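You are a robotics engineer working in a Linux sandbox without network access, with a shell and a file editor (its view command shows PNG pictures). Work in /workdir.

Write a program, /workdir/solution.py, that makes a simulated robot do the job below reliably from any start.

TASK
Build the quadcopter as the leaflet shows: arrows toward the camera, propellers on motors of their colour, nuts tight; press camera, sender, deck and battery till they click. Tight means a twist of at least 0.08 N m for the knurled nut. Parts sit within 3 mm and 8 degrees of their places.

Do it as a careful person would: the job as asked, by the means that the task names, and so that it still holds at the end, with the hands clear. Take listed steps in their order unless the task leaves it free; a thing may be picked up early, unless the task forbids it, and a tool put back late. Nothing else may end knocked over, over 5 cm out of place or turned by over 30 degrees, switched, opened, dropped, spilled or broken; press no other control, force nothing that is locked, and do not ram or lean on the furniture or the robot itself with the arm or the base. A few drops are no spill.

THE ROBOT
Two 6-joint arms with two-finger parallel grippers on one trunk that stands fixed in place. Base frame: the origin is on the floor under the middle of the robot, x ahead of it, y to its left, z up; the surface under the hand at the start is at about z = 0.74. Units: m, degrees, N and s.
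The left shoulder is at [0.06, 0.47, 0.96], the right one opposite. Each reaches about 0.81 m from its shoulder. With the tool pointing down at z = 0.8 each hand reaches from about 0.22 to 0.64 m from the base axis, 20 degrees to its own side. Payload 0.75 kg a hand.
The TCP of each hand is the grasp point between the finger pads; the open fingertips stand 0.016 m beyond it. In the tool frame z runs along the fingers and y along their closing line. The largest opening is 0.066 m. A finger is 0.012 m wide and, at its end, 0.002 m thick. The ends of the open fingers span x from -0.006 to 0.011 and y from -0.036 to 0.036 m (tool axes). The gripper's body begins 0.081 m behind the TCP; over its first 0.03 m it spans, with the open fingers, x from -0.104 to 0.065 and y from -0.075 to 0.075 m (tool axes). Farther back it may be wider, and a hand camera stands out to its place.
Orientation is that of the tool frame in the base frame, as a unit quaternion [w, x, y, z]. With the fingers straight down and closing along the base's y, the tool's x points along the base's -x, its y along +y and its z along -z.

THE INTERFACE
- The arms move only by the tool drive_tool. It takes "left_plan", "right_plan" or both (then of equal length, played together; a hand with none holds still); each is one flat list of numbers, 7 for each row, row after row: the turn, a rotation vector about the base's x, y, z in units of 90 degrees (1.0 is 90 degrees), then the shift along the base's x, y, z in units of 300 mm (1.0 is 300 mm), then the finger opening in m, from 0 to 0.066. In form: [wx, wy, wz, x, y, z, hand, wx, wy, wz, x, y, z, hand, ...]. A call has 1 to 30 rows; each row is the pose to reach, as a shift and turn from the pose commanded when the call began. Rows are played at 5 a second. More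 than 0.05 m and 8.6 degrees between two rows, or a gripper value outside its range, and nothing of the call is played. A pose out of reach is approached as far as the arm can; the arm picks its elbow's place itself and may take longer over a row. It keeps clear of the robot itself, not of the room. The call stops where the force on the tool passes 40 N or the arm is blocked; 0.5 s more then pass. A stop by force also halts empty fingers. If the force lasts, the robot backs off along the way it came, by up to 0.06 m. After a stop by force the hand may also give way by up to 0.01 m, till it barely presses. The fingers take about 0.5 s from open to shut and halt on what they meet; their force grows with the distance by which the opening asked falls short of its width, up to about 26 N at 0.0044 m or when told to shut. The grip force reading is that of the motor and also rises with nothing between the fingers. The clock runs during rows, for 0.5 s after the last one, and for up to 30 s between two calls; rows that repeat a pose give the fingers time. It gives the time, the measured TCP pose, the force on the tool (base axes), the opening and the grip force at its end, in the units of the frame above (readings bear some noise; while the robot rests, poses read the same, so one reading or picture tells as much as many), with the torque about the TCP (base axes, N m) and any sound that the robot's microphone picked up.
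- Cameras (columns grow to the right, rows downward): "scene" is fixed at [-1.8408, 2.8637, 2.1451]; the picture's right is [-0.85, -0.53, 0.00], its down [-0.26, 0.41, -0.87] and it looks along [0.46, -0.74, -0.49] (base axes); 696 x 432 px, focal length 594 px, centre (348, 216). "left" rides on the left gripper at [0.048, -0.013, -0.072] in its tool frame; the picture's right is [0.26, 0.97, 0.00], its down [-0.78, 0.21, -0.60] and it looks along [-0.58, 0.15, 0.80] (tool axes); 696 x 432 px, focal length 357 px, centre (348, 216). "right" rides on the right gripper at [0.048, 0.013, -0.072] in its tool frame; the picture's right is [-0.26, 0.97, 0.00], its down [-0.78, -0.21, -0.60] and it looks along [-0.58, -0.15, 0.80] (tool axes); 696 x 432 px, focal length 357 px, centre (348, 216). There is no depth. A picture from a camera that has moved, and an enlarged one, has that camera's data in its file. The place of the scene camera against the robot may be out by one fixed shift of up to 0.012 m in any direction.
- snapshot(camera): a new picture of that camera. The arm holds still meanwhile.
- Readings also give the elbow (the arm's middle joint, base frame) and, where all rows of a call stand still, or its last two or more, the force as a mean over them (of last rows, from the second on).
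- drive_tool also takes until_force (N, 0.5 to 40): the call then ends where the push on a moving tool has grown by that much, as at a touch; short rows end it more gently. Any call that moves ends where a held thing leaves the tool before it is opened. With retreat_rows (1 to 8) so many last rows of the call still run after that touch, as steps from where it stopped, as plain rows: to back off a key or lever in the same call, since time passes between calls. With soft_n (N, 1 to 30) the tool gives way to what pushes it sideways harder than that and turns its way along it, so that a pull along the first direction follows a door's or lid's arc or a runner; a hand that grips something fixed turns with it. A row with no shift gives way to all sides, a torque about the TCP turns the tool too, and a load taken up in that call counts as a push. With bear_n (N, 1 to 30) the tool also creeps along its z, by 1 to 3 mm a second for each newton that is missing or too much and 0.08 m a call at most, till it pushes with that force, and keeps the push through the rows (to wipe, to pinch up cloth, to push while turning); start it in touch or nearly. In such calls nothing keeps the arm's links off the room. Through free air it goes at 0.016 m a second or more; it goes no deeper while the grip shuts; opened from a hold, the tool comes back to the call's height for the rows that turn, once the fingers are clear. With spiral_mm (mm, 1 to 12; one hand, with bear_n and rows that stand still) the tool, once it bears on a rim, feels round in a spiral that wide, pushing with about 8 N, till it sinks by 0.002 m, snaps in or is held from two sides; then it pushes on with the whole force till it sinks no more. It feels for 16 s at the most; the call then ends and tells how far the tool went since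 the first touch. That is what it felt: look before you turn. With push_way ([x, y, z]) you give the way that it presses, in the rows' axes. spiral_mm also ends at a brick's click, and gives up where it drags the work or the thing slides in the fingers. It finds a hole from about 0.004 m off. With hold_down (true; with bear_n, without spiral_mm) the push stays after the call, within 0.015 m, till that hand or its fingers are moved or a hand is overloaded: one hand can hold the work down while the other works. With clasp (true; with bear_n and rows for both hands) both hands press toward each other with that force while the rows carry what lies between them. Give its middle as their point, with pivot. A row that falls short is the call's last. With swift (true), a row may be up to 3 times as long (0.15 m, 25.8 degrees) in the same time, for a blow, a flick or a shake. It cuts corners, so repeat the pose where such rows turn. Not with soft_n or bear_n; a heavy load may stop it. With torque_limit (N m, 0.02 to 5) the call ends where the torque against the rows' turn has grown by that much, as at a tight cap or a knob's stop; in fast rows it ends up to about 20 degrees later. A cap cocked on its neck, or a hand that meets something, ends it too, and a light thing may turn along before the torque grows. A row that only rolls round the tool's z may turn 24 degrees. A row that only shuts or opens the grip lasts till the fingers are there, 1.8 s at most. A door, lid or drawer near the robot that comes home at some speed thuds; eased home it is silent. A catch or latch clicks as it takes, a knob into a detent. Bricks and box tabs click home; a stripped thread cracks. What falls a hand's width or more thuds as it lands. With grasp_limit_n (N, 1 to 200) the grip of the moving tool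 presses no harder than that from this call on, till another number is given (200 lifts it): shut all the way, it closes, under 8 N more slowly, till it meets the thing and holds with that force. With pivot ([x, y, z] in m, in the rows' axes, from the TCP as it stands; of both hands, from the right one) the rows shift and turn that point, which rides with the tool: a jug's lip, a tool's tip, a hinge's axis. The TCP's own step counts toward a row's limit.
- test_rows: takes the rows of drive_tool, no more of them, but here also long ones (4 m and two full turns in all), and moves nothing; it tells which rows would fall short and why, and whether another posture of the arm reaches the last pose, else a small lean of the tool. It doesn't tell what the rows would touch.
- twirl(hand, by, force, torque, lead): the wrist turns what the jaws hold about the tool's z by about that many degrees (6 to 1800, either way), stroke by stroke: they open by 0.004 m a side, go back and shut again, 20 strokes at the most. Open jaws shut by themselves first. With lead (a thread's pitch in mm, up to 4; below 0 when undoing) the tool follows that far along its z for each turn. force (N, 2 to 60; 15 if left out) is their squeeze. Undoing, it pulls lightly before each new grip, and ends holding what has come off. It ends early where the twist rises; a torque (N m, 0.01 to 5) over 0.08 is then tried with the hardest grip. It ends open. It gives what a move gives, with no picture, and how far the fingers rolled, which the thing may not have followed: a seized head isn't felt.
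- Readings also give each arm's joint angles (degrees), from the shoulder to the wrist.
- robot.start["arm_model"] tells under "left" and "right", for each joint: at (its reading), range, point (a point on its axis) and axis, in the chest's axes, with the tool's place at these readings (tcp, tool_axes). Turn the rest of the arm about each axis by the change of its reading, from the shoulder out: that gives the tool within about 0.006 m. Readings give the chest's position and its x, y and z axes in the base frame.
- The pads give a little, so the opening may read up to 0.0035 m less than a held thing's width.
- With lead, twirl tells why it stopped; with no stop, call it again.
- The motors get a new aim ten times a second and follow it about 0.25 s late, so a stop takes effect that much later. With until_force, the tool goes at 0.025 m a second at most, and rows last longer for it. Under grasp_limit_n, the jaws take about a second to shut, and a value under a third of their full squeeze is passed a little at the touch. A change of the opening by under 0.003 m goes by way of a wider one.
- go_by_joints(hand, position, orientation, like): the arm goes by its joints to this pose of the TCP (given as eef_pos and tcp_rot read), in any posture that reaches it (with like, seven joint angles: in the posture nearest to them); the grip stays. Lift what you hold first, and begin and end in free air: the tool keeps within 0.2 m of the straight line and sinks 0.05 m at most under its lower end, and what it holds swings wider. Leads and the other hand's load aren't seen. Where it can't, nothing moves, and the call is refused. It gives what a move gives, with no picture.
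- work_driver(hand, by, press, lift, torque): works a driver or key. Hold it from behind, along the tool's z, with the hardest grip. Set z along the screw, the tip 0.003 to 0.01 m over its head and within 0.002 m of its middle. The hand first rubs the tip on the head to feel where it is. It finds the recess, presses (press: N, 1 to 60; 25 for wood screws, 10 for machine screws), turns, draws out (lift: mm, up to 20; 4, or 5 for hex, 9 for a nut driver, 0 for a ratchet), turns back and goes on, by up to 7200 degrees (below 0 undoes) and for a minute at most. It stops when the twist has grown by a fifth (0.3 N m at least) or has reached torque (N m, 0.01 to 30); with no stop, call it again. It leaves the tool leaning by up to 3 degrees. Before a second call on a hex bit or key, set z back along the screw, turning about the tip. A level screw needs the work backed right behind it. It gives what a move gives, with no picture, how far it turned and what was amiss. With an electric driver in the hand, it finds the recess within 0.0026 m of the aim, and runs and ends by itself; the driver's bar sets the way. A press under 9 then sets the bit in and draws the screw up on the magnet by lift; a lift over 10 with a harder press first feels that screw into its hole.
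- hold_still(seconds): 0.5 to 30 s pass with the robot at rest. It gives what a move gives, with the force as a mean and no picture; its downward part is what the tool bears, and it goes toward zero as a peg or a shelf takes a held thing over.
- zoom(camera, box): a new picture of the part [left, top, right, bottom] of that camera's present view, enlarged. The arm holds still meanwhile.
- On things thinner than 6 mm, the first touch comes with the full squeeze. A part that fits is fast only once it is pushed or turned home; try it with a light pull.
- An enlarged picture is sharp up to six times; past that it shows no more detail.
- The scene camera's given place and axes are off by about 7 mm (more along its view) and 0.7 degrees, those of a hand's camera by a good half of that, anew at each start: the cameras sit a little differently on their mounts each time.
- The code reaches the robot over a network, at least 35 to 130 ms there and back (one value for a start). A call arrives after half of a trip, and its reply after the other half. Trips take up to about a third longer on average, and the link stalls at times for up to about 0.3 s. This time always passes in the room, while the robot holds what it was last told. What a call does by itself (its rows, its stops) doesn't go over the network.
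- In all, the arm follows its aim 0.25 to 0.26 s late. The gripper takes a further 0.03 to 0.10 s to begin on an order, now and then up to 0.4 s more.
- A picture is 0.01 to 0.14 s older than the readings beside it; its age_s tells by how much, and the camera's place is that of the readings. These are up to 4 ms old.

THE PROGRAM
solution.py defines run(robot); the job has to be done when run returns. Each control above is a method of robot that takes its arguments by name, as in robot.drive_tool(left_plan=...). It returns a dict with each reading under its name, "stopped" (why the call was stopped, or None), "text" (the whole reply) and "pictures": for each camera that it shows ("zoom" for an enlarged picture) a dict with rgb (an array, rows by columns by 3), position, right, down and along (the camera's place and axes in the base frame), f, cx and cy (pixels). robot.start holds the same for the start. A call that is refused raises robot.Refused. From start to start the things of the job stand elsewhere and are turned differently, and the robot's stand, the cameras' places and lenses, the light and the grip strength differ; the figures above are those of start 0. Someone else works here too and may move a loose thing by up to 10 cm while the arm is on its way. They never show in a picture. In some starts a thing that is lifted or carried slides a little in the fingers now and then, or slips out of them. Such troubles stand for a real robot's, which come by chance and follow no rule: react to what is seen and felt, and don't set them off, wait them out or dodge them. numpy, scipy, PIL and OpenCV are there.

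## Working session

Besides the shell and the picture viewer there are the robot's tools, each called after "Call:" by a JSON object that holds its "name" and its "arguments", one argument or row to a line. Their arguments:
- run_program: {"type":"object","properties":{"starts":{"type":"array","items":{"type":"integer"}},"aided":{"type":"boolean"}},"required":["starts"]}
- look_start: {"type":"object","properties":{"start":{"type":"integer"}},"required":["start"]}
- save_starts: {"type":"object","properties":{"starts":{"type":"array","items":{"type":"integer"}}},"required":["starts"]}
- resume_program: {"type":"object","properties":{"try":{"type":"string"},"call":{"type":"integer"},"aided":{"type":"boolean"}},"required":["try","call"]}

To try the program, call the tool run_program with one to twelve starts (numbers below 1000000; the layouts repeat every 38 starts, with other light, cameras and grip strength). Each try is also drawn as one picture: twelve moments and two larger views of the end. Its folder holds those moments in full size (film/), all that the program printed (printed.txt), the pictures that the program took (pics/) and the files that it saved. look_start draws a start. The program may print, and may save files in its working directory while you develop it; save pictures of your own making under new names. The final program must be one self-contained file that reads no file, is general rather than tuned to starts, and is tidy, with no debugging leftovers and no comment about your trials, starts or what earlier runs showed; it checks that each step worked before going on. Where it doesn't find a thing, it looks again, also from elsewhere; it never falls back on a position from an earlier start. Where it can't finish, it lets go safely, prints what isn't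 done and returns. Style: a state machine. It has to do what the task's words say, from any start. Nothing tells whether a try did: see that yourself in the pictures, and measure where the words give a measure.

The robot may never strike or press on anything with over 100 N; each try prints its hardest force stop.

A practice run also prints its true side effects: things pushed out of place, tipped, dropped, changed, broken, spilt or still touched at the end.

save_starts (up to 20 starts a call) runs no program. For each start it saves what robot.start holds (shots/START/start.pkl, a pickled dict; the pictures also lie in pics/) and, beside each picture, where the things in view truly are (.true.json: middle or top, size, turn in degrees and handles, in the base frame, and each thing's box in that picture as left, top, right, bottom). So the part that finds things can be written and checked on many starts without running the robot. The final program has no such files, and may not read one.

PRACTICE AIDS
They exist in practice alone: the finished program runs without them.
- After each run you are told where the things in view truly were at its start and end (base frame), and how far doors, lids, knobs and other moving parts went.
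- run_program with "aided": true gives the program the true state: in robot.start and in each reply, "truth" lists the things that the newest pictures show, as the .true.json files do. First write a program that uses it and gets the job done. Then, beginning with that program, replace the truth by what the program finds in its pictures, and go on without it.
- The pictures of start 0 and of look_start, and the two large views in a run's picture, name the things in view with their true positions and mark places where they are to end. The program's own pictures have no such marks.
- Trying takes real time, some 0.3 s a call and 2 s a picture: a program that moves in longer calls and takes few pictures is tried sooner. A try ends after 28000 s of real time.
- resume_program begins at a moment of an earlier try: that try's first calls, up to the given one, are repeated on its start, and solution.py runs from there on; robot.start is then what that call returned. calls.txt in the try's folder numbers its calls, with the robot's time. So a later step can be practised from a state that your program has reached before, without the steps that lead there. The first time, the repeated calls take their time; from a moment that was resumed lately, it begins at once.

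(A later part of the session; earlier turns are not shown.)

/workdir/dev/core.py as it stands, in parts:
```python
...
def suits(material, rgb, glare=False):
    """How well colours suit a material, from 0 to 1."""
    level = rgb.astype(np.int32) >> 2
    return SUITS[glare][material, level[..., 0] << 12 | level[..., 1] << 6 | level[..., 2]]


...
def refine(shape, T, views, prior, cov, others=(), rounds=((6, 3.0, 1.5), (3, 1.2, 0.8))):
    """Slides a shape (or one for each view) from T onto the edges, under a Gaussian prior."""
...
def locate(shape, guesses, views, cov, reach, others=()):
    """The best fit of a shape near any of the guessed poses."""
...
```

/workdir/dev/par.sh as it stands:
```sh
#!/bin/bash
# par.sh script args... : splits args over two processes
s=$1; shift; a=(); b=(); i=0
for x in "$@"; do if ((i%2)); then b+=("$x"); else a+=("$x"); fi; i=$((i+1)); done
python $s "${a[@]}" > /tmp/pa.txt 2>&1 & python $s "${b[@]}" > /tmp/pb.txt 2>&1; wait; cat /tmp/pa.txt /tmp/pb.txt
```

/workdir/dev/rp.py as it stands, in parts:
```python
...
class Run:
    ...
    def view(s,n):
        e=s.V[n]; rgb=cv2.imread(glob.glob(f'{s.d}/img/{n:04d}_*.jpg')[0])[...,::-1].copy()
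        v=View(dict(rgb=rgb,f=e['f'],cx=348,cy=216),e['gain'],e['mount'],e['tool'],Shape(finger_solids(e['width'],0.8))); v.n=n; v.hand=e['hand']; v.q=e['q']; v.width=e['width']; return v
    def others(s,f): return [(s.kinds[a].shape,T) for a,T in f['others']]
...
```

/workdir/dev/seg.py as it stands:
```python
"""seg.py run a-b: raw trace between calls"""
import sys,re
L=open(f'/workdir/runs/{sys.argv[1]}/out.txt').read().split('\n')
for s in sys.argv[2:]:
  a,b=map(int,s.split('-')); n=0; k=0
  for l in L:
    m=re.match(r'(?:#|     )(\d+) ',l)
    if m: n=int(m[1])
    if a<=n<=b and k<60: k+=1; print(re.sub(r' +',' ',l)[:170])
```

View /tmp/m.png

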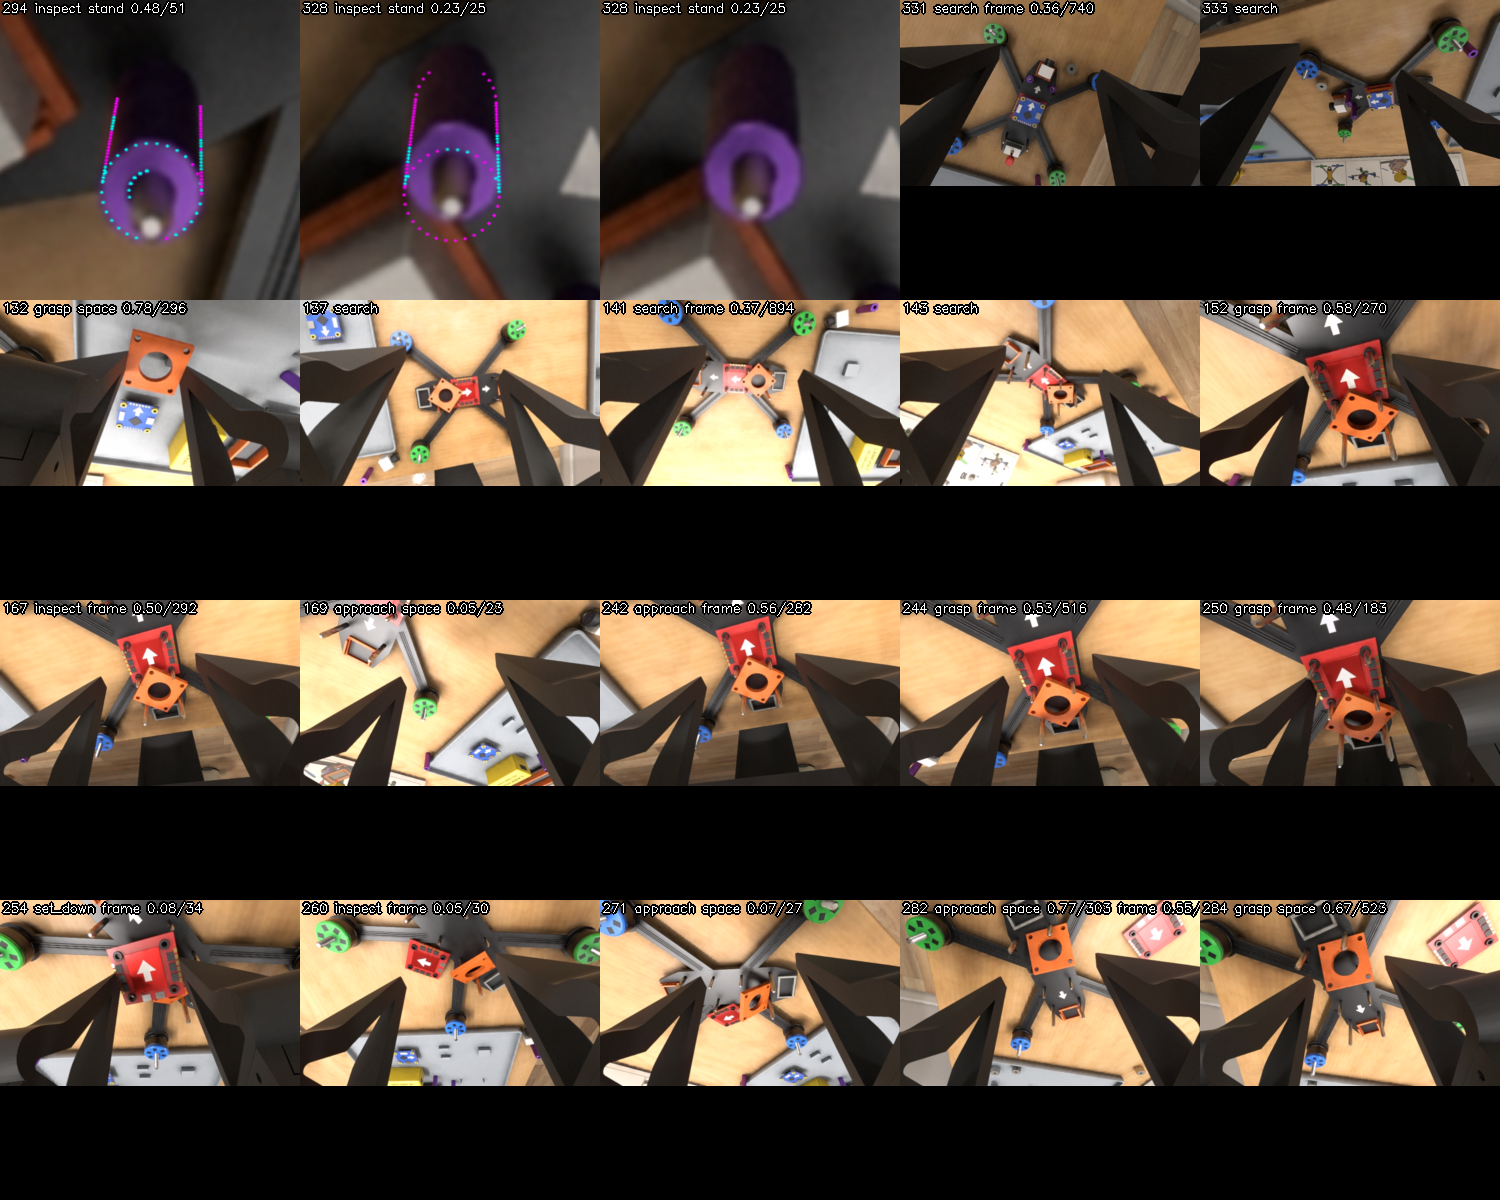

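```bash
cd /workdir/dev
cat > t_dark.py <<'E'
from rp import *
import core
for a in sys.argv[1:]:
    r=Run(a); st=cv2.imread(sorted(glob.glob(r.d+'/pics/000_left.png'))[0])[...,::-1]; w=st.reshape(-1,3)[::5]; w=w[suits(WOOD,w)>.5]; out={}
    F=[f for f in r.fits if f['fit'] in('standoff','frame','flight board','camera','sender') and f['tag'] in('inspect','insert','approach') and len(f['views'])==1 and f['views'][0]<330]
    for f in F[::2]+[f for f in F if f['views'][0]==328]:
        row=[]
        for g in (1,1.25,1.5):
            e=r.V[f['views'][0]]; g0=e['gain']; e['gain']=g0*g; v=r.view(f['views'][0]); e['gain']=g0
            fit=locate(r.kinds[f['fit']].shape,[f['guess']],[v],f['cov'],f['reach'],r.others(f)); row.append(fit.quality)
            row.append(refine(r.kinds[f['fit']].shape,f['guess'],[v],f['guess'],f['cov'],r.others(f)).quality)
        out.setdefault((f['fit'],f['tag']),[]).append(row)
        if f['views'][0]==328: print(f['fit'],np.round(row,2).tolist())
    print(a,'wood',np.median(w,0))
    for k,v in out.items(): print('  ',k,len(v),np.mean(v,0).round(2).tolist())
E
./par.sh t_dark.py 040_start1018 040_start1070 | head -50; python seg.py 040_start202 195-275 | grep -v " q0\." | cut -c1-130 | head -60
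```

```text
frame [0.55, 0.55, 0.57, 0.57, 0.58, 0.58]
standoff [0.36, 0.43, 0.28, 0.49, 0.56, 0.54]
frame [0.55, 0.55, 0.57, 0.57, 0.58, 0.58]
standoff [0.25, 0.43, 0.27, 0.49, 0.54, 0.54]
standoff [0.36, 0.43, 0.28, 0.49, 0.56, 0.54]
040_start1018 wood [158. 123.  82.]
   ('frame', 'approach') 2 [0.58, 0.57, 0.6, 0.6, 0.61, 0.61]
   ('frame', 'insert') 24 [0.56, 0.57, 0.61, 0.61, 0.63, 0.63]
   ('frame', 'inspect') 6 [0.56, 0.56, 0.58, 0.58, 0.6, 0.6]
   ('flight board', 'approach') 1 [0.56, 0.56, 0.58, 0.58, 0.6, 0.6]
   ('flight board', 'inspect') 1 [0.48, 0.48, 0.5, 0.5, 0.51, 0.51]
   ('camera', 'insert') 9 [0.66, 0.66, 0.76, 0.76, 0.79, 0.79]
   ('sender', 'insert') 9 [0.52, 0.52, 0.57, 0.57, 0.61, 0.61]
   ('standoff', 'insert') 9 [0.4, 0.4, 0.48, 0.48, 0.53, 0.53]
   ('standoff', 'approach') 1 [0.6, 0.59, 0.62, 0.61, 0.64, 0.63]
   ('standoff', 'inspect') 3 [0.32, 0.43, 0.28, 0.49, 0.55, 0.54]
frame [0.59, 0.59, 0.61, 0.61, 0.62, 0.62]
frame [0.59, 0.59, 0.61, 0.61, 0.62, 0.62]
standoff [0.39, 0.38, 0.46, 0.45, 0.5, 0.5]
040_start1070 wood [177. 129.  76.]
   ('frame', 'approach') 1 [0.55, 0.55, 0.58, 0.58, 0.59, 0.59]
   ('frame', 'insert') 11 [0.6, 0.6, 0.64, 0.64, 0.65, 0.65]
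   ('frame', 'inspect') 8 [0.59, 0.58, 0.61, 0.61, 0.62, 0.62]
   ('flight board', 'insert') 5 [0.61, 0.61, 0.63, 0.63, 0.64, 0.64]
   ('camera', 'approach') 1 [0.82, 0.82, 0.75, 0.75, 0.6, 0.6]
   ('camera', 'insert') 6 [0.76, 0.76, 0.74, 0.74, 0.69, 0.69]
   ('sender', 'insert') 4 [0.55, 0.55, 0.58, 0.58, 0.61, 0.61]
   ('standoff', 'insert') 13 [0.51, 0.51, 0.58, 0.58, 0.63, 0.63]
   ('standoff', 'approach') 1 [0.58, 0.57, 0.65, 0.64, 0.67, 0.67]
   ('standoff', 'inspect') 2 [0.41, 0.41, 0.49, 0.49, 0.52, 0.53]
#200 carry 722s
#201 align 727s
 MISFIT camera [ -0.5 2.4 1.2 1.2 0.7 -24.8] F [-0.1 -1. 1.9] 
#203 insert 731s
 MISFIT camera [ -0. 0.5 -0.1 -0.5 1.2 -10.2] F [-2.3 6.9 1.3] 
 MISFIT camera [-0.4 -0. 0.1 0.6 -0.5 -7.4] F [-0.3 -2. 0.9] 
 MISFIT camera [-0.6 -0.2 -0.1 1.3 -1.1 -4.8] F [-2.2 3.3 1.7] 
 MISFIT camera [-0.8 -0.4 -0.2 1.2 -0.9 -3.2] F [-0.8 3.1 3.7] 
 MISFIT camera [-0.9 -0.4 0.1 0.7 -0.3 -1.8] F [-0.6 1.7 2.7] 
 MISFIT camera [-1. -0.4 0.1 0.7 -0.3 -1.8] F [-1.2 3.1 5. ] 
 sounds F [-1.2 3.1 5. ] tq [0.06, 0.03, 0.01]
#214 press 750s
 sounds F [ 0.5 0.5 22.3] tq [-0.03, 0.11, -0.07]
#219 pull 765s
PULL: the camera does not click
#222 recover 773s
#223 choose 775s
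MOVE camera left cost 0.9 tilt 10 10 gaps 0.0 13.0 from [313.9 -7.5 775.6] to [316. -9.1 750.3] seat
#223 carry 775s
#224 align 777s
 MISFIT camera [ 0.1 0. -0.5 -1.2 0.8 -22.1] F [1. 0. 2.1] 
#226 insert 780s
 MISFIT camera [ 0.4 0.1 0.1 0.1 -1. -10. ] F [ 1.8 -1.4 2.3] 
 MISFIT camera [ 0.3 -0.1 0.1 0.6 -1.7 -7.6] F [-1.7 5.1 3.7] 
 MISFIT camera [ 0.4 -0.3 0. 0.5 -1.6 -7.6] F [-2.1 4. 5.7] 
 MISFIT camera [ 0.3 -0.5 -0.6 1.6 -0.9 -3.7] F [-2. 3.7 1.1] 
```

```bash
cd /workdir; wc -l src/*.py; cat src/d_vision.py
```

```text
   190 src/a_geom.py
   153 src/b_solids.py
   311 src/c_shapes.py
   264 src/d_vision.py
   173 src/e_arm.py
   250 src/f_find.py
    34 src/g_calib.py
   303 src/h_room.py
   314 src/i_plan.py
   106 src/j_hand.py
   655 src/k_job.py
  2753 total
# ---------------------------------------------------------------------------- pictures

WOOD_COLOUR = np.array([196.0, 150.0, 101.0])


def ramp(value, zero, one):
    return np.clip((value - zero) / (one - zero), 0, 1)


def colour_table(glare):
    """How well each of 64 ** 3 white-balanced colours suits each material. Glare washes colours out."""
    level = (np.arange(64, dtype=np.float32) * 4 + 2) / 255
    rgb = np.stack(np.meshgrid(level, level, level, indexing='ij'), -1).reshape(1, -1, 3)
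    hue, sat, val = cv2.cvtColor(rgb, cv2.COLOR_RGB2HSV)[0].T
    washed = glare * ramp(val, 0.65, 0.88)

    def tint(low, high, soft, pale):
        off = np.abs(wrapped(hue - (low + high) / 2)) - (high - low) / 2
        return (ramp(off, soft, 0) * ramp(sat * (1 + 0.7 * washed), pale - 0.12, pale)
                * ramp(sat * val, 0.03, 0.08))

    plain = np.maximum(ramp(sat, 0.4, 0.25), ramp(val, 0.35, 0.2))
    clipped = ramp(val, 0.88, 0.94) * ramp(sat, 0.5, 0.56)
    orange = np.max([tint(9, 23 + 4 * washed, 5, 0.52), clipped * tint(9, 32, 3, 0.5),
                     0.7 * washed * tint(9, 33, 3, 0.5)], axis=0)
    yellow = tint(44 - 7 * glare * ramp(sat, 0.6, 0.7), 62 + 3 * washed, 6, 0.45)
    return np.array([*np.ones((3, len(hue))), np.maximum(plain, tint(15, 45, 10, 0.25)),
                     plain * ramp(val, 0.95, 0.6), plain, plain * ramp(val, 0.2, 0.4),
                     tint(-14, 6, 6, 0.4), orange, yellow,
                     tint(85, 150, 15, 0.3), tint(205, 238, 10, 0.38), tint(258, 335, 14, 0.3),
                     np.maximum(tint(258, 335, 14, 0.14), tint(330, 364, 6, 0.35) * ramp(val, 0.62, 0.5)),
                     tint(26, 39, 5, 0.33)], np.float32)


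SUITS = {glare: colour_table(glare) for glare in (False, True)}


def suits(material, rgb, glare=False):
    """How well colours suit a material, from 0 to 1."""
    level = rgb.astype(np.int32) >> 2
    return SUITS[glare][material, level[..., 0] << 12 | level[..., 1] << 6 | level[..., 2]]


def white_balance(pictures):
    """Channel gains that give the table's wood its usual hue."""
    rgb = np.concatenate([p[::4, ::4].reshape(-1, 3) for p in pictures]).astype(np.float32)
    hue, sat, val = cv2.cvtColor(rgb[None] / 255, cv2.COLOR_RGB2HSV)[0].T
    wood = (hue > 20) & (hue < 44) & (sat > 0.3) & (val > 0.35) & (val < 0.97)
    if wood.sum() < 200:
        return np.ones(3)
    gain = np.median(WOOD_COLOUR / rgb[wood].clip(1) * rgb[wood, 1:2], axis=0)
    return gain / gain[1]


class View:
    """A hand camera's picture with that camera's pose (x right, y down, z along the view)."""

    def __init__(self, picture, gain, mount, tool, fingers=None):
        self.lens = {key: picture[key] for key in ('f', 'cx', 'cy')}
        self.f, self.centre = picture['f'], np.array([picture['cx'], picture['cy']]) - 0.5
        self.rgb = cv2.convertScaleAbs(
            cv2.GaussianBlur(picture['rgb'] * np.float32(gain), (0, 0), 0.7))
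        self.size = np.array(self.rgb.shape[1::-1])
        self.mount, self.fingers = mount, fingers
        self.move(tool)

    def move(self, tool):
        self.tool, self.T = tool, tool @ self.mount
        self.eye = self.T[:3, 3]

    def project(self, points):
        local = (np.asarray(points, float) - self.eye) @ self.T[:3, :3]
        depth = np.maximum(local[..., 2], 1e-3)
        return self.centre + self.f * local[..., :2] / depth[..., None], depth

    def rays(self, pixels):
        flat = (np.asarray(pixels, float) - self.centre) / self.f
        return flat @ self.T[:3, :2].T + self.T[:3, 2]

    def on_plane(self, pixels, z):
        rays = self.rays(pixels)
        return self.eye + rays * (z - self.eye[2]) / np.minimum(rays[..., 2:], -1e-3)

    def inside(self, pixels, margin=4):
        return ((pixels > margin) & (pixels < self.size - 1 - margin)).all(-1)

    def clear(self, points, others=()):
        """Which points are in the picture and not behind the fingers or some other shapes."""
        pixels, depth = self.project(points)
        free = self.inside(pixels)
        for shape, T in [(self.fingers, self.tool), *others] if self.fingers else ():
            free[free] = shape.cast(T, self.eye, self.rays(pixels[free]))[0] > depth[free]
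        return free

    def at(self, pixels):
        """The colours of the nearest pixels."""
        whole = np.clip(np.rint(pixels), 0, self.size - 1).astype(np.int32)
        return self.rgb.reshape(-1, 3)[whole[..., 1] * self.size[0] + whole[..., 0]]


# ---------------------------------------------------------------------------- fitting shapes

def edge_worth(inner, outer, step, inner_colour, outer_colour):
    """How much a colour step looks like the edge between an inner and an outer material."""
    size = np.sqrt((step ** 2).sum(-1))
    worth = size ** 2 / (size ** 2 + 22.0 ** 2)
    worth = worth * (0.03 + suits(inner, inner_colour, True)) * (0.1 + 0.9 * suits(outer, outer_colour, True))
    worth *= 1 - 0.85 * ((inner >= RED) & (outer == ANY)) * suits(inner, outer_colour)
    brighter = ((inner == DARK) & (outer == ANY) | (outer == WHITE) & (inner != WHITE)
                | (inner == DARK) & (outer == GREY))
    darker = (inner == WHITE) & (outer != WHITE) & (outer != ANY)
    rise = step.sum(-1)
    return worth * np.where(brighter & (rise < 0) | darker & (rise > 0), 0.25, 1)


class Outline:
    """The edges of a shape that a view should show, with the materials on their two sides."""

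    def __init__(self, shape, T, view, others=(), most=900):
        self.view = view
        eye = apply(inv(T), view.eye)
        samples, solid = shape.edges(eye)
        facing = np.einsum('nkj,nj->nk', samples[:, 2:], eye - samples[:, 0]).max(1) > 0
        pixels, depth = view.project(apply(T, samples[:, 0]))
        index = np.flatnonzero(facing & view.inside(pixels))
        if len(index):
            share = min(view.f / np.median(depth[index]) / 1.5, 1.6 * most / len(index))
            index = index[(np.arange(len(index)) * share) % 1 < share]
        samples, solid, pixels, depth = samples[index], solid[index], pixels[index], depth[index]
        self.points, self.tangents = samples[:, 0], samples[:, 1]
        normal = self.place(T)[1]
        rays = view.rays(np.concatenate([pixels - 0.6 * normal, pixels + 0.6 * normal]))
        hit, which, material, face = shape.cast(T, view.eye, rays)
        for other, place in others:
            d, _, m, _ = other.cast(place, view.eye, rays)
            nearer = d < hit - 0.05
            hit[nearer], which[nearer], material[nearer] = d[nearer], -2, m[nearer]
        hit, which, material = hit.reshape(2, -1), which.reshape(2, -1), material.reshape(2, -1)
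        face = face.reshape(2, -1, 3)
        slack = 0.3 + 3.0 * depth / view.f
        own = (which == solid) & (np.abs(hit - depth) < 5 + slack)
        hidden = ((which != solid) & (hit < depth - slack)).any(0)
        flush = (material[0] == material[1]) & ((face[0] * face[1]).sum(1) > 0.9)
        keep = own.any(0) & ~hidden & ~flush & view.clear(apply(T, self.points))
        keep &= (material != DARK).any(0)
        self.index, self.solid, self.points = index[keep], solid[keep], self.points[keep]
        self.tangents = np.where(own[0, :, None], self.tangents, -self.tangents)[keep]
        self.inner, self.outer = np.where(own[0], material, material[::-1])[:, keep]
        lit = np.where(own[0], face @ T[2, :3], face[::-1] @ T[2, :3])[:, keep].clip(0)
        faint = (self.inner == self.outer) | (self.inner == METAL) | (self.inner == WHITE)
        contrast = np.where(self.inner == self.outer, np.abs(lit[0] - lit[1]), lit[0])
        self.weight = np.where(faint, 0.35 + 0.65 * contrast, 1.0)

    def place(self, T):
        """Pixels, outward normals and depths of the samples with the shape at T."""
        pixels, depth = self.view.project(apply(T, self.points))
        along = unit(self.view.project(apply(T, self.points + 0.05 * self.tangents))[0] - pixels)
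        return pixels, along[:, ::-1] * [1, -1], depth

    def scores(self, T, shifts, gap=2.0, most=160):
        """The mean edge worth for each shift of the outline in the picture."""
        some = slice(None, None, len(self.points) // most + 1)
        pixels, normal, _ = self.place(T)
        a = self.view.at((pixels - gap * normal)[some, None] + shifts)
        b = self.view.at((pixels + gap * normal)[some, None] + shifts)
        worth = edge_worth(self.inner[some, None], self.outer[some, None], np.float32(b) - a, a, b)
        return self.weight[some] @ worth / (self.weight[some].sum() + 3)

    def measure(self, T, reach):
        """Finds the candidate edges across each sample."""
        self.pixels, self.normal, _ = self.place(T)
        steps = np.arange(-reach - 2, reach + 3)
        line = self.pixels[:, None] + steps[:, None] * self.normal[:, None]
        along = (self.normal[:, ::-1] * [1, -1])[:, None]
        rgb = sum(np.float32(cv2.remap(self.view.rgb, np.float32(line + k * along), None,
                                       cv2.INTER_CUBIC, borderMode=cv2.BORDER_REPLICATE))
                  for k in (-1, 0, 1)) / 3
        colour = self.view.at(line)
        step = rgb[:, 2:] - rgb[:, :-2]
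        size = np.linalg.norm(step, axis=2)
        before, here, after = size[:, :-2], size[:, 1:-1], size[:, 2:]
        peak = (here >= before) & (here > after)
        self.offsets = steps[2:-2] + peak * 0.5 * (after - before) / np.maximum(
            2 * here - before - after, 1e-6)
        self.worth = peak * edge_worth(self.inner[:, None], self.outer[:, None], step[:, 1:-1],
                                       colour[:, :-4], colour[:, 4:])
        self.worth *= np.sqrt(here / (cv2.dilate(here, np.ones((1, 7))) + 1e-6))

    def residuals(self, T, width):
        """Distance to the likeliest edge, its weight and the Jacobian, for each sample."""
        world = apply(T, self.points)
        pixels, depth = self.view.project(world)
        miss = self.offsets - ((pixels - self.pixels) * self.normal).sum(1, keepdims=True)
        likely = self.worth * np.exp(-0.5 * (miss / width) ** 2)
        rows, best = np.arange(len(miss)), likely.argmax(1)
        slant = -((pixels - self.view.centre) * self.normal).sum(1) / self.view.f
        pull = np.c_[self.normal, slant] @ self.view.T[:3, :3].T * (self.view.f / depth)[:, None]
        jacobian = np.c_[np.radians(np.cross(world - T[:3, 3], pull)), pull]
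        return miss[rows, best], likely[rows, best] * self.weight, jacobian


class Fit:
    """A fitted pose, its covariance, the share of the expected edges found, and their number."""

    def __init__(self, T, cov, quality=0.0, support=0.0):
        self.T, self.cov, self.quality, self.support = T, cov, quality, support
        self.merit, self.certain = 0.0, False


def refine(shape, T, views, prior, cov, others=(), rounds=((6, 3.0, 1.5), (3, 1.2, 0.8))):
    """Slides a shape (or one for each view) from T onto the edges, under a Gaussian prior."""
    stiffness = np.linalg.inv(cov)
    shapes = shape if isinstance(shape, list) else [shape] * len(views)
    result = Fit(T, cov)
    for reach, wide, narrow in rounds:
        outlines = [Outline(s, T, view, others) for s, view in zip(shapes, views)]
        outlines = [o for o in outlines if len(o.points) > 5]
        if not outlines:
            return Fit(T, cov)
        for outline in outlines:
            outline.measure(T, reach)
        for width in np.geomspace(wide, narrow, 6):
            miss, weight, J = map(np.concatenate, zip(*[o.residuals(T, width) for o in outlines]))
            trust = weight / width ** 2
            H = J.T @ (J * trust[:, None]) + stiffness
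            T = nudged(T, np.linalg.solve(H, J.T @ (trust * miss)
                                          + stiffness @ difference(prior, T)))
        expected = sum(o.weight.sum() for o in outlines)
        result = Fit(T, np.linalg.inv(H), weight.sum() / (expected + 3), weight.sum())
    return result


def sweep(shape, guesses, view, cov, reach, others=()):
    """Shifts each guessed pose over the picture by up to reach mm; the best come first."""
    found = []
    for T in guesses:
        outline = Outline(shape, T, view, others, most=250)
        if len(outline.points) < 8:
            continue
        middle = apply(T, outline.points.mean(0))
        pixel, depth = view.project(middle)
        span = reach * view.f / depth
        pitch = max(2.0, span / 12)
        line = np.arange(-np.ceil(span / pitch), np.ceil(span / pitch) + 1) * pitch
        shifts = np.stack(np.meshgrid(line, line), -1).reshape(-1, 2)
        shifts = shifts[np.linalg.norm(shifts, axis=1) <= span + pitch]
        score = outline.scores(T, shifts, gap=0.5 + 0.75 * pitch)
        score *= 1 - 0.1 * (shifts ** 2).sum(1) / (span + pitch) ** 2
        J = (view.project(middle + np.eye(3))[0] - pixel).T
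        move = cov[3:, 3:] @ J.T @ np.linalg.solve(J @ cov[3:, 3:] @ J.T, shifts[score.argmax()])
        found.append((score.max(), shifted(T, move), T))
    return sorted(found, key=lambda item: -item[0])


def locate(shape, guesses, views, cov, reach, others=()):
    """The best fit of a shape near any of the guessed poses."""
    best = Fit(guesses[0], cov)
    for rank, (_, T, guess) in enumerate(sweep(shape, guesses, views[0], cov, reach, others)[:4]):
        if rank < 2 or best.quality < 0.45:
            best = max(best, refine(shape, T, views, guess, cov, others), key=lambda fit: fit.quality)
    if best.quality < 0.45:
        wider = refine(shape, best.T, views, guesses[0], cov, others, ((16, 8, 3), (6, 3, 1.5), (3, 1.2, 0.8)))
        best = wider if wider.quality > best.quality + 0.05 else best
    return best
```

```bash
cd /workdir; cat src/h_room.py; cat dev/ed.py
```

```text
# ---------------------------------------------------------------------------- the table

MAP_CORNER, MAP_SIZE, COARSE = np.array([100.0, -760.0]), np.array([760, 1520]), 4
TUB = 70  # the height of the tub, and of anything else that is not of the kit


def coarse_cells():
    cells = np.stack(np.meshgrid(*map(np.arange, MAP_SIZE // COARSE), indexing='ij'), -1)
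    return np.dstack([MAP_CORNER + COARSE * (cells + 0.5), np.full(cells.shape[:2], TABLE)])


def table_survey(views, height=0):
    """For each cell so high over the table, the share of its views that show wood, and a step along x."""
    points = coarse_cells() + height * UP
    seen, wood, step = np.zeros((3, *points.shape[:2]), np.float32)
    for view in views:
        free = view.clear(points) & (unit(view.eye - points)[..., 2] > 0.5)
        here, nearer, farther = (view.at(view.project(points[free] + [x, 0, 0])[0])
                                 for x in (0, -3, 3))
        seen[free] += 1
        wood[free] += suits(WOOD, here)
        step[free] += suits(WOOD, farther) * ramp(
            np.linalg.norm(np.float32(farther) - nearer, axis=1), 8, 25)
    return np.where(seen, wood / seen.clip(1), 0.5), step / seen.clip(1)


def find_trays(views, wood_share):
    """The poses of the left and the right tray, as rectangles of grey within wood."""
    cells = COARSE * np.stack(np.meshgrid(*[np.arange(-54, 55)] * 2, indexing='ij'), -1)
    best, best_yaw = np.zeros((2, *wood_share.shape))
    for yaw in np.arange(-180, 0, 2.0):
        beyond = (np.abs(cells @ rz(yaw)[:2, :2]) - TRAY).max(-1)
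        border = np.float32(np.sign(beyond) * (np.abs(beyond) < 20))
        score = cv2.filter2D(wood_share - 0.5, -1, border / np.abs(border).sum(),
                             borderType=cv2.BORDER_CONSTANT)
        best_yaw[score > best] = yaw
        best = np.maximum(best, score)
    trays, cov = [], spread(0.05, 3, 6, 0.3)
    for _ in HANDS:
        i, j = np.unravel_index(best.argmax(), best.shape)
        best[:, max(0, j - 60):j + 60] = 0
        T = pose([*MAP_CORNER + COARSE * np.array([i + 0.5, j + 0.5]), TABLE], rz(best_yaw[i, j]))
        near = sorted(views, key=lambda view: -view.inside(
            view.project(apply(T, RIM.corners))[0]).mean())
        trays.append(refine(TRAY_OUTLINE, T, near[:4], T, cov).T)
    return sorted(trays, key=lambda T: -T[1, 3])


def likeliest_place(frame, views):
    """Where the colours of the motors say that the frame has got to, turned by 75 degrees at most."""
    cells = coarse_cells() + MOTOR_TOP * UP
    seen = [(view.clear(cells), view.at(view.project(cells)[0])) for view in views]
    shares = {colour: np.sqrt(ring_mean(sum(free * suits(colour, rgb) for free, rgb in seen)
                                        / (0.5 + sum(free for free, _ in seen)), 0, 3.5).clip(0))
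              for colour in (BLUE, GREEN)}
    best = 0, frame.T
    for yaw in yaw_of(frame.T) + np.arange(-75, 76, 3):
        score = sum(np.roll(shares[colour], np.rint(-rz(yaw)[:2, :2] @ motor / COARSE).astype(int), (0, 1))
                    for motor, colour in zip(MOTORS, motor_colours(frame.kind)))
        if score.max() > best[0]:
            best = score.max(), pose(cells.reshape(-1, 3)[score.argmax()], rz(yaw))
    return on_table(best[1])


def find_table_edge(step_share, trays):
    """The table's near edge as x at y = 0 and its slope. It is at least as near as the trays."""
    limit = min(apply(T, RIM.corners)[:, 0].min() for T in trays)
    y = np.arange(-500, 500, COARSE)
    best = 0.35, limit, 0.0
    for x, slope in itertools.product(np.arange(limit - 150, limit, 2), np.arange(-0.1, 0.1, 0.005)):
        i, j = ((np.c_[x + slope * y, y] - MAP_CORNER) // COARSE).astype(int).clip(0).T
        best = max(best, (step_share[i, j].mean(), x, slope))
    return best[1:]


class Thing:
    """A part, the frame or a tray, where it was last seen. A mounted part rides on the frame."""

    def __init__(self, shape, T, kind=None):
        self.shape, self.T, self.kind, self.seat = shape, T, kind, None

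    @property
    def middle(self):
        return apply(self.T, self.shape.middle)

    def distance(self, point):
        if norm(point - self.middle) > self.shape.radius + 20:
            return np.inf
        return self.shape.distance(apply(inv(self.T), [point]))[0]


class Heights:
    """A map of how high things stand above the table, one cell to a millimetre."""

    def __init__(self, ground, things=()):
        self.cells, self.grown = ground.copy(), {}
        for thing in things:
            for solid in thing.shape.solids:
                corners = apply(thing.T, solid.corners)
                outline = np.int32(corners[:, :2] - MAP_CORNER).clip(0, MAP_SIZE - 1)
                (x0, y0), (x1, y1) = outline.min(0), outline.max(0) + 1
                patch = np.zeros((x1 - x0, y1 - y0), np.uint8)
                cv2.fillConvexPoly(patch, cv2.convexHull(np.int32(outline[:, ::-1] - [y0, x0])),
                                   float(corners[:, 2].max() - TABLE))
                self.cells[x0:x1, y0:y1] = np.maximum(self.cells[x0:x1, y0:y1], patch)

    def under(self, points, margin=0):
        """The z of the highest thing within a margin round each point."""
        if margin not in self.grown:
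            disc = cv2.getStructuringElement(cv2.MORPH_ELLIPSE, (2 * margin + 1,) * 2)
            self.grown[margin] = cv2.dilate(self.cells, disc)
        return TABLE + on_map(self.grown[margin], points)

    def clearance(self, points, margin):
        return (points[..., 2] - self.under(points, margin)).min(-1)


def on_map(cells, points):
    index = (points[..., :2] - MAP_CORNER).astype(np.int32).clip(0, MAP_SIZE - 1)
    return cells[index[..., 0], index[..., 1]]


def certain(found):
    return [thing for thing, fit in found.items() if fit.certain]


class Room:
    """The table and what stands on it. Until it is surveyed, it is taken to be crowded."""

    def __init__(self):
        self.frame, self.trays, self.parts, self.edge, self.decoys = None, [], [], (0, 0), []
        x = coarse_cells()[..., 0]
        self.set_ground(np.maximum(75, 1.6 * (x - 570)), x < 0)

    def set_ground(self, heights, bare):
        """Takes the coarse maps of things that aren't of the kit, and of the bare table."""
        x, y, _ = coarse_cells().transpose(2, 0, 1)
        robot = np.maximum(98 * (x < 200), 255 * (np.hypot(x - 60, np.abs(y) - 470) < 100))
        self.ground, self.bare = (
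            np.uint8(cells).repeat(COARSE, 0).repeat(COARSE, 1)
            for cells in (np.maximum(heights, robot).clip(0, 255), bare))

    def survey(self, views):
        """Maps the trays, the table's edge and other things: the wide one is the leaning leaflet."""
        wood, step = table_survey(views)
        left, right = find_trays(views, wood)
        self.trays = [Thing(RIM, left), Thing(RIM, right), Thing(ELECTRONICS_RESTS, left)]
        cells = coarse_cells()
        self.edge = find_table_edge(step, (left, right))
        table = self.from_edge(cells) > 0
        kit = Heights(0 * self.ground, self.trays + [self.frame]).under(cells, 4) > TABLE
        others = morph(morph(np.uint8((wood < 0.4) & table & ~kit), cv2.MORPH_CLOSE, 2),
                       cv2.MORPH_OPEN, 17)
        count, labels, boxes, _ = cv2.connectedComponentsWithStats(others)
        heights, overhung = np.zeros(wood.shape), table_survey(views, TUB)[0] < 0.04
        for label in range(1, count):
            region = morph(np.uint8(labels == label), cv2.MORPH_DILATE, 5) & (wood < 0.4) & ~kit
            if boxes[label, cv2.CC_STAT_WIDTH] * COARSE > 360:
                heights += 1.5 * COARSE * np.maximum.accumulate(region, axis=0).cumsum(0)
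            else:
                heights += (TUB + 6) * (region | morph(region, cv2.MORPH_DILATE, 13) & overhung)
        self.set_ground(heights, table & (heights == 0) & (np.abs(cells[..., 1]) < 600))

    def from_edge(self, points):
        return points[..., 0] - self.edge[0] - self.edge[1] * points[..., 1]

    def things(self):
        return self.trays + self.parts + [self.frame] * (self.frame is not None)

    def assembly(self):
        return [self.frame] + [part for part in self.parts if part.seat is not None]

    def blades(self):
        return [part for part in self.assembly() if part.kind in PROPELLERS.values()]

    def loose(self, kind=None):
        return [part for part in self.parts if part.seat is None and kind in (None, part.kind)]

    def with_riders(self, thing):
        return self.assembly() if thing is self.frame else [thing]

    def points_of(self, thing):
        """Points on a thing and on what rides on it, in its own axes."""
        return np.concatenate([apply(inv(thing.T) @ rider.T, rider.shape.points)
                               for rider in self.with_riders(thing)])

    def put(self, thing, T):
        thing.T = T
        for rider in self.with_riders(thing)[1:]:
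            rider.T = T @ rider.seat

    def mount(self, part, seat):
        """Lets a part ride on the frame. The deck hides so much of it that the two are seen as one."""
        part.seat, part.T = seat, self.frame.T @ seat
        if part.kind is DECK:
            self.frame.shape = Shape(self.frame.shape.solids + deck_solids(seat[2, 3]))

    def around(self, thing):
        """The shapes and poses of what may hide a thing."""
        return [(other.shape, other.T) for other in self.things()
                if other is not thing and (other.kind is not DECK or other.seat is None)
                and norm(other.middle - thing.middle) < other.shape.radius + thing.shape.radius + 30]

    def floor(self, points):
        """The z of the table or of a tray's floor under each point."""
        inside = [(np.abs(apply(inv(tray.T), points)[..., :2]) < TRAY).all(-1) for tray in self.trays]
        return TABLE + 4.0 * np.any(inside, axis=0)

    def expected(self, thing, reach, view):
        """The pose at which to look for a thing and its covariance. Low things stand on the floor.
        The more the tool leans, the less well its pose is known."""
        doubt = 2.5 * ramp(180 - tilt_of(view.tool), 20, 50)
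        if thing is self.frame:
            return on_table(thing.T), spread(0.3, 0.5 + reach / 3, reach, 0.8)
        lift = apply(thing.T, thing.shape.corners)[:, 2].min() - self.floor(thing.middle)
        lean = 5 if thing.kind.slant(thing.T) > 6 else thing.kind.lean
        if lift < 3.5 and lean < 1:
            return raised(thing.T, -0.3 - lift), spread(0.4 + doubt / 2, 8, 10, 0.25 + doubt)
        return thing.T, spread(lean + 0.3 + doubt / 2, 8, 10, 2 + doubt / 2)

    def see_trays(self, view):
        """Corrects the places of the trays, which slide easily."""
        for tray in self.trays[:2]:
            fit = refine(TRAY_OUTLINE, tray.T, [view], tray.T, spread(0.02, 0.5, 2, 0.1),
                         self.around(tray), rounds=((12, 6, 2), (3, 1.2, 0.8)))
            if fit.quality > 0.4 and fit.support > 60:
                tray.T = on_table(fit.T)
        self.trays[2].T = self.trays[0].T

    def heights(self, without=()):
        return Heights(self.ground, [thing for thing in self.things() if thing not in without])

    def missing(self, kind):
        return KIT[kind] - sum(part.kind is kind for part in self.parts)

    def strangers(self, views):
        """Points over the free floor where all views show edges, likeliest first."""
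        cells = coarse_cells().reshape(-1, 3)
        cells[:, 2] = self.floor(cells) + 10
        cells = cells[(self.heights().under(cells, 6) < cells[:, 2] - 5) & (on_map(self.bare, cells) > 0)]
        seen, busy = np.zeros((2, len(cells)))
        for view in views:
            free = view.clear(cells) & (unit(view.eye - cells)[:, 2] > 0.6)
            edges = cv2.blur(np.float32(morph(view.rgb, cv2.MORPH_GRADIENT, 3).max(2) > 24), (23, 23))
            columns, rows = view.project(cells[free])[0].astype(int).T
            seen[free] += 1
            busy[free] += np.log(0.03 + edges[rows, columns])
        busy = np.exp((busy - 1) / (seen + 0.3)) * (seen > 1)
        while busy.max() > 0.44:
            point = cells[busy.argmax()]
            busy[np.linalg.norm(cells - point, axis=1) < 20] = 0
            yield point

    def doubts(self, point):
        """How often something at this place has looked like a part and been none."""
        return sum(norm((point - decoy)[:2]) < 15 for decoy in self.decoys)

    def leads(self, kind, views, found):
        """The points at which to try a kind of part, and whether each is that of its mark."""
        def sources():
            for glare in (False, True):
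                yield marks(kind, views, self.things(), glare), True
            yield sorted(self.strangers(views), key=self.doubts), False

        tried = []
        for points, marked in sources():
            free = (point for point in points if on_map(self.bare, point)
                    and all(norm(point - other) > 3 for other in tried)
                    and all(thing.distance(point) > 3 for thing in self.parts + [self.frame] + certain(found)))
            for point in itertools.islice(free, 16):
                tried.append(point)
                yield point, marked
                if len(certain(found)) >= self.missing(kind):
                    return

    def candidates(self, kind, views):
        """What may be a missing part of one kind, likeliest first: marked, lying flat and no decoy."""
        found, odds, heights = {}, {}, self.heights()
        for point, marked in self.leads(kind, views, found):
            over = [(t.shape, t.T) for t in [self.frame] + self.blades() if t.distance(point + 25 * UP) < 30]
            fit = fit_part(kind, point, marked, views, over if point[2] < TABLE + 22 else ())
            thing, corners = Thing(kind.shape, fit.T, kind), apply(fit.T, kind.shape.corners)
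            doubts = self.doubts(thing.middle)
            fit.certain = fit.quality > kind.quality + 0.15 and fit.support > 60 and not doubts
            rests = TABLE - 10 < corners[:, 2].min() < heights.under(corners, 8).max() + 17
            same = [t for t in found if norm((t.middle - thing.middle)[:2]) < 9.5]
            if (fit.quality > kind.quality and fit.support > 25 and rests
                    and all(found[t].merit < fit.merit for t in same)
                    and all(t.distance(thing.middle) > 0.5 for t in self.parts + [self.frame] + certain(found))):
                found[thing] = fit
                odds[thing] = fit.merit * 0.78 ** (2 * doubts + (not marked) + (kind.slant(fit.T) > 30))
                for other in same:
                    odds[thing] = max(odds[thing], odds[other])
                    del found[other]
        return sorted(found, key=odds.get, reverse=True)

    def find_parts(self, views):
        """Adds the parts of the kit that these views show and that aren't known yet."""
        for kind in filter(self.missing, KIT):
            for thing in self.candidates(kind, views)[:self.missing(kind)]:
                sunk = self.floor(thing.middle) - apply(thing.T, kind.shape.corners)[:, 2].min()
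                thing.T = raised(thing.T, max(sunk, 0))
                self.parts.append(thing)
def sub(f,a,b,n=1):
    import glob
    p=glob.glob(f'/workdir/src/{f}*.py')[0]; s=open(p).read(); assert s.count(a)==n,(f,a[:50],s.count(a)); open(p,'w').write(s.replace(a,b))
def fn(f,name,new):
    """replace a def (method or function) by new text"""
    import glob,re
    p=glob.glob(f'/workdir/src/{f}*.py')[0]; L=open(p).read().split('\n'); I=[i for i,l in enumerate(L) if re.match(rf'\s*(def|class) {name}\b',l)]; assert len(I)==1,(name,I)
    i=I[0]; ind=len(L[i])-len(L[i].lstrip()); j=i+1
    while j<len(L) and (not L[j].strip() or len(L[j])-len(L[j].lstrip())>ind): j+=1
    while not L[j-1].strip(): j-=1
    open(p,'w').write('\n'.join(L[:i]+(new.strip('\n').split('\n') if new else [])+L[j+(not new)*(1+(ind==0)):]))
```

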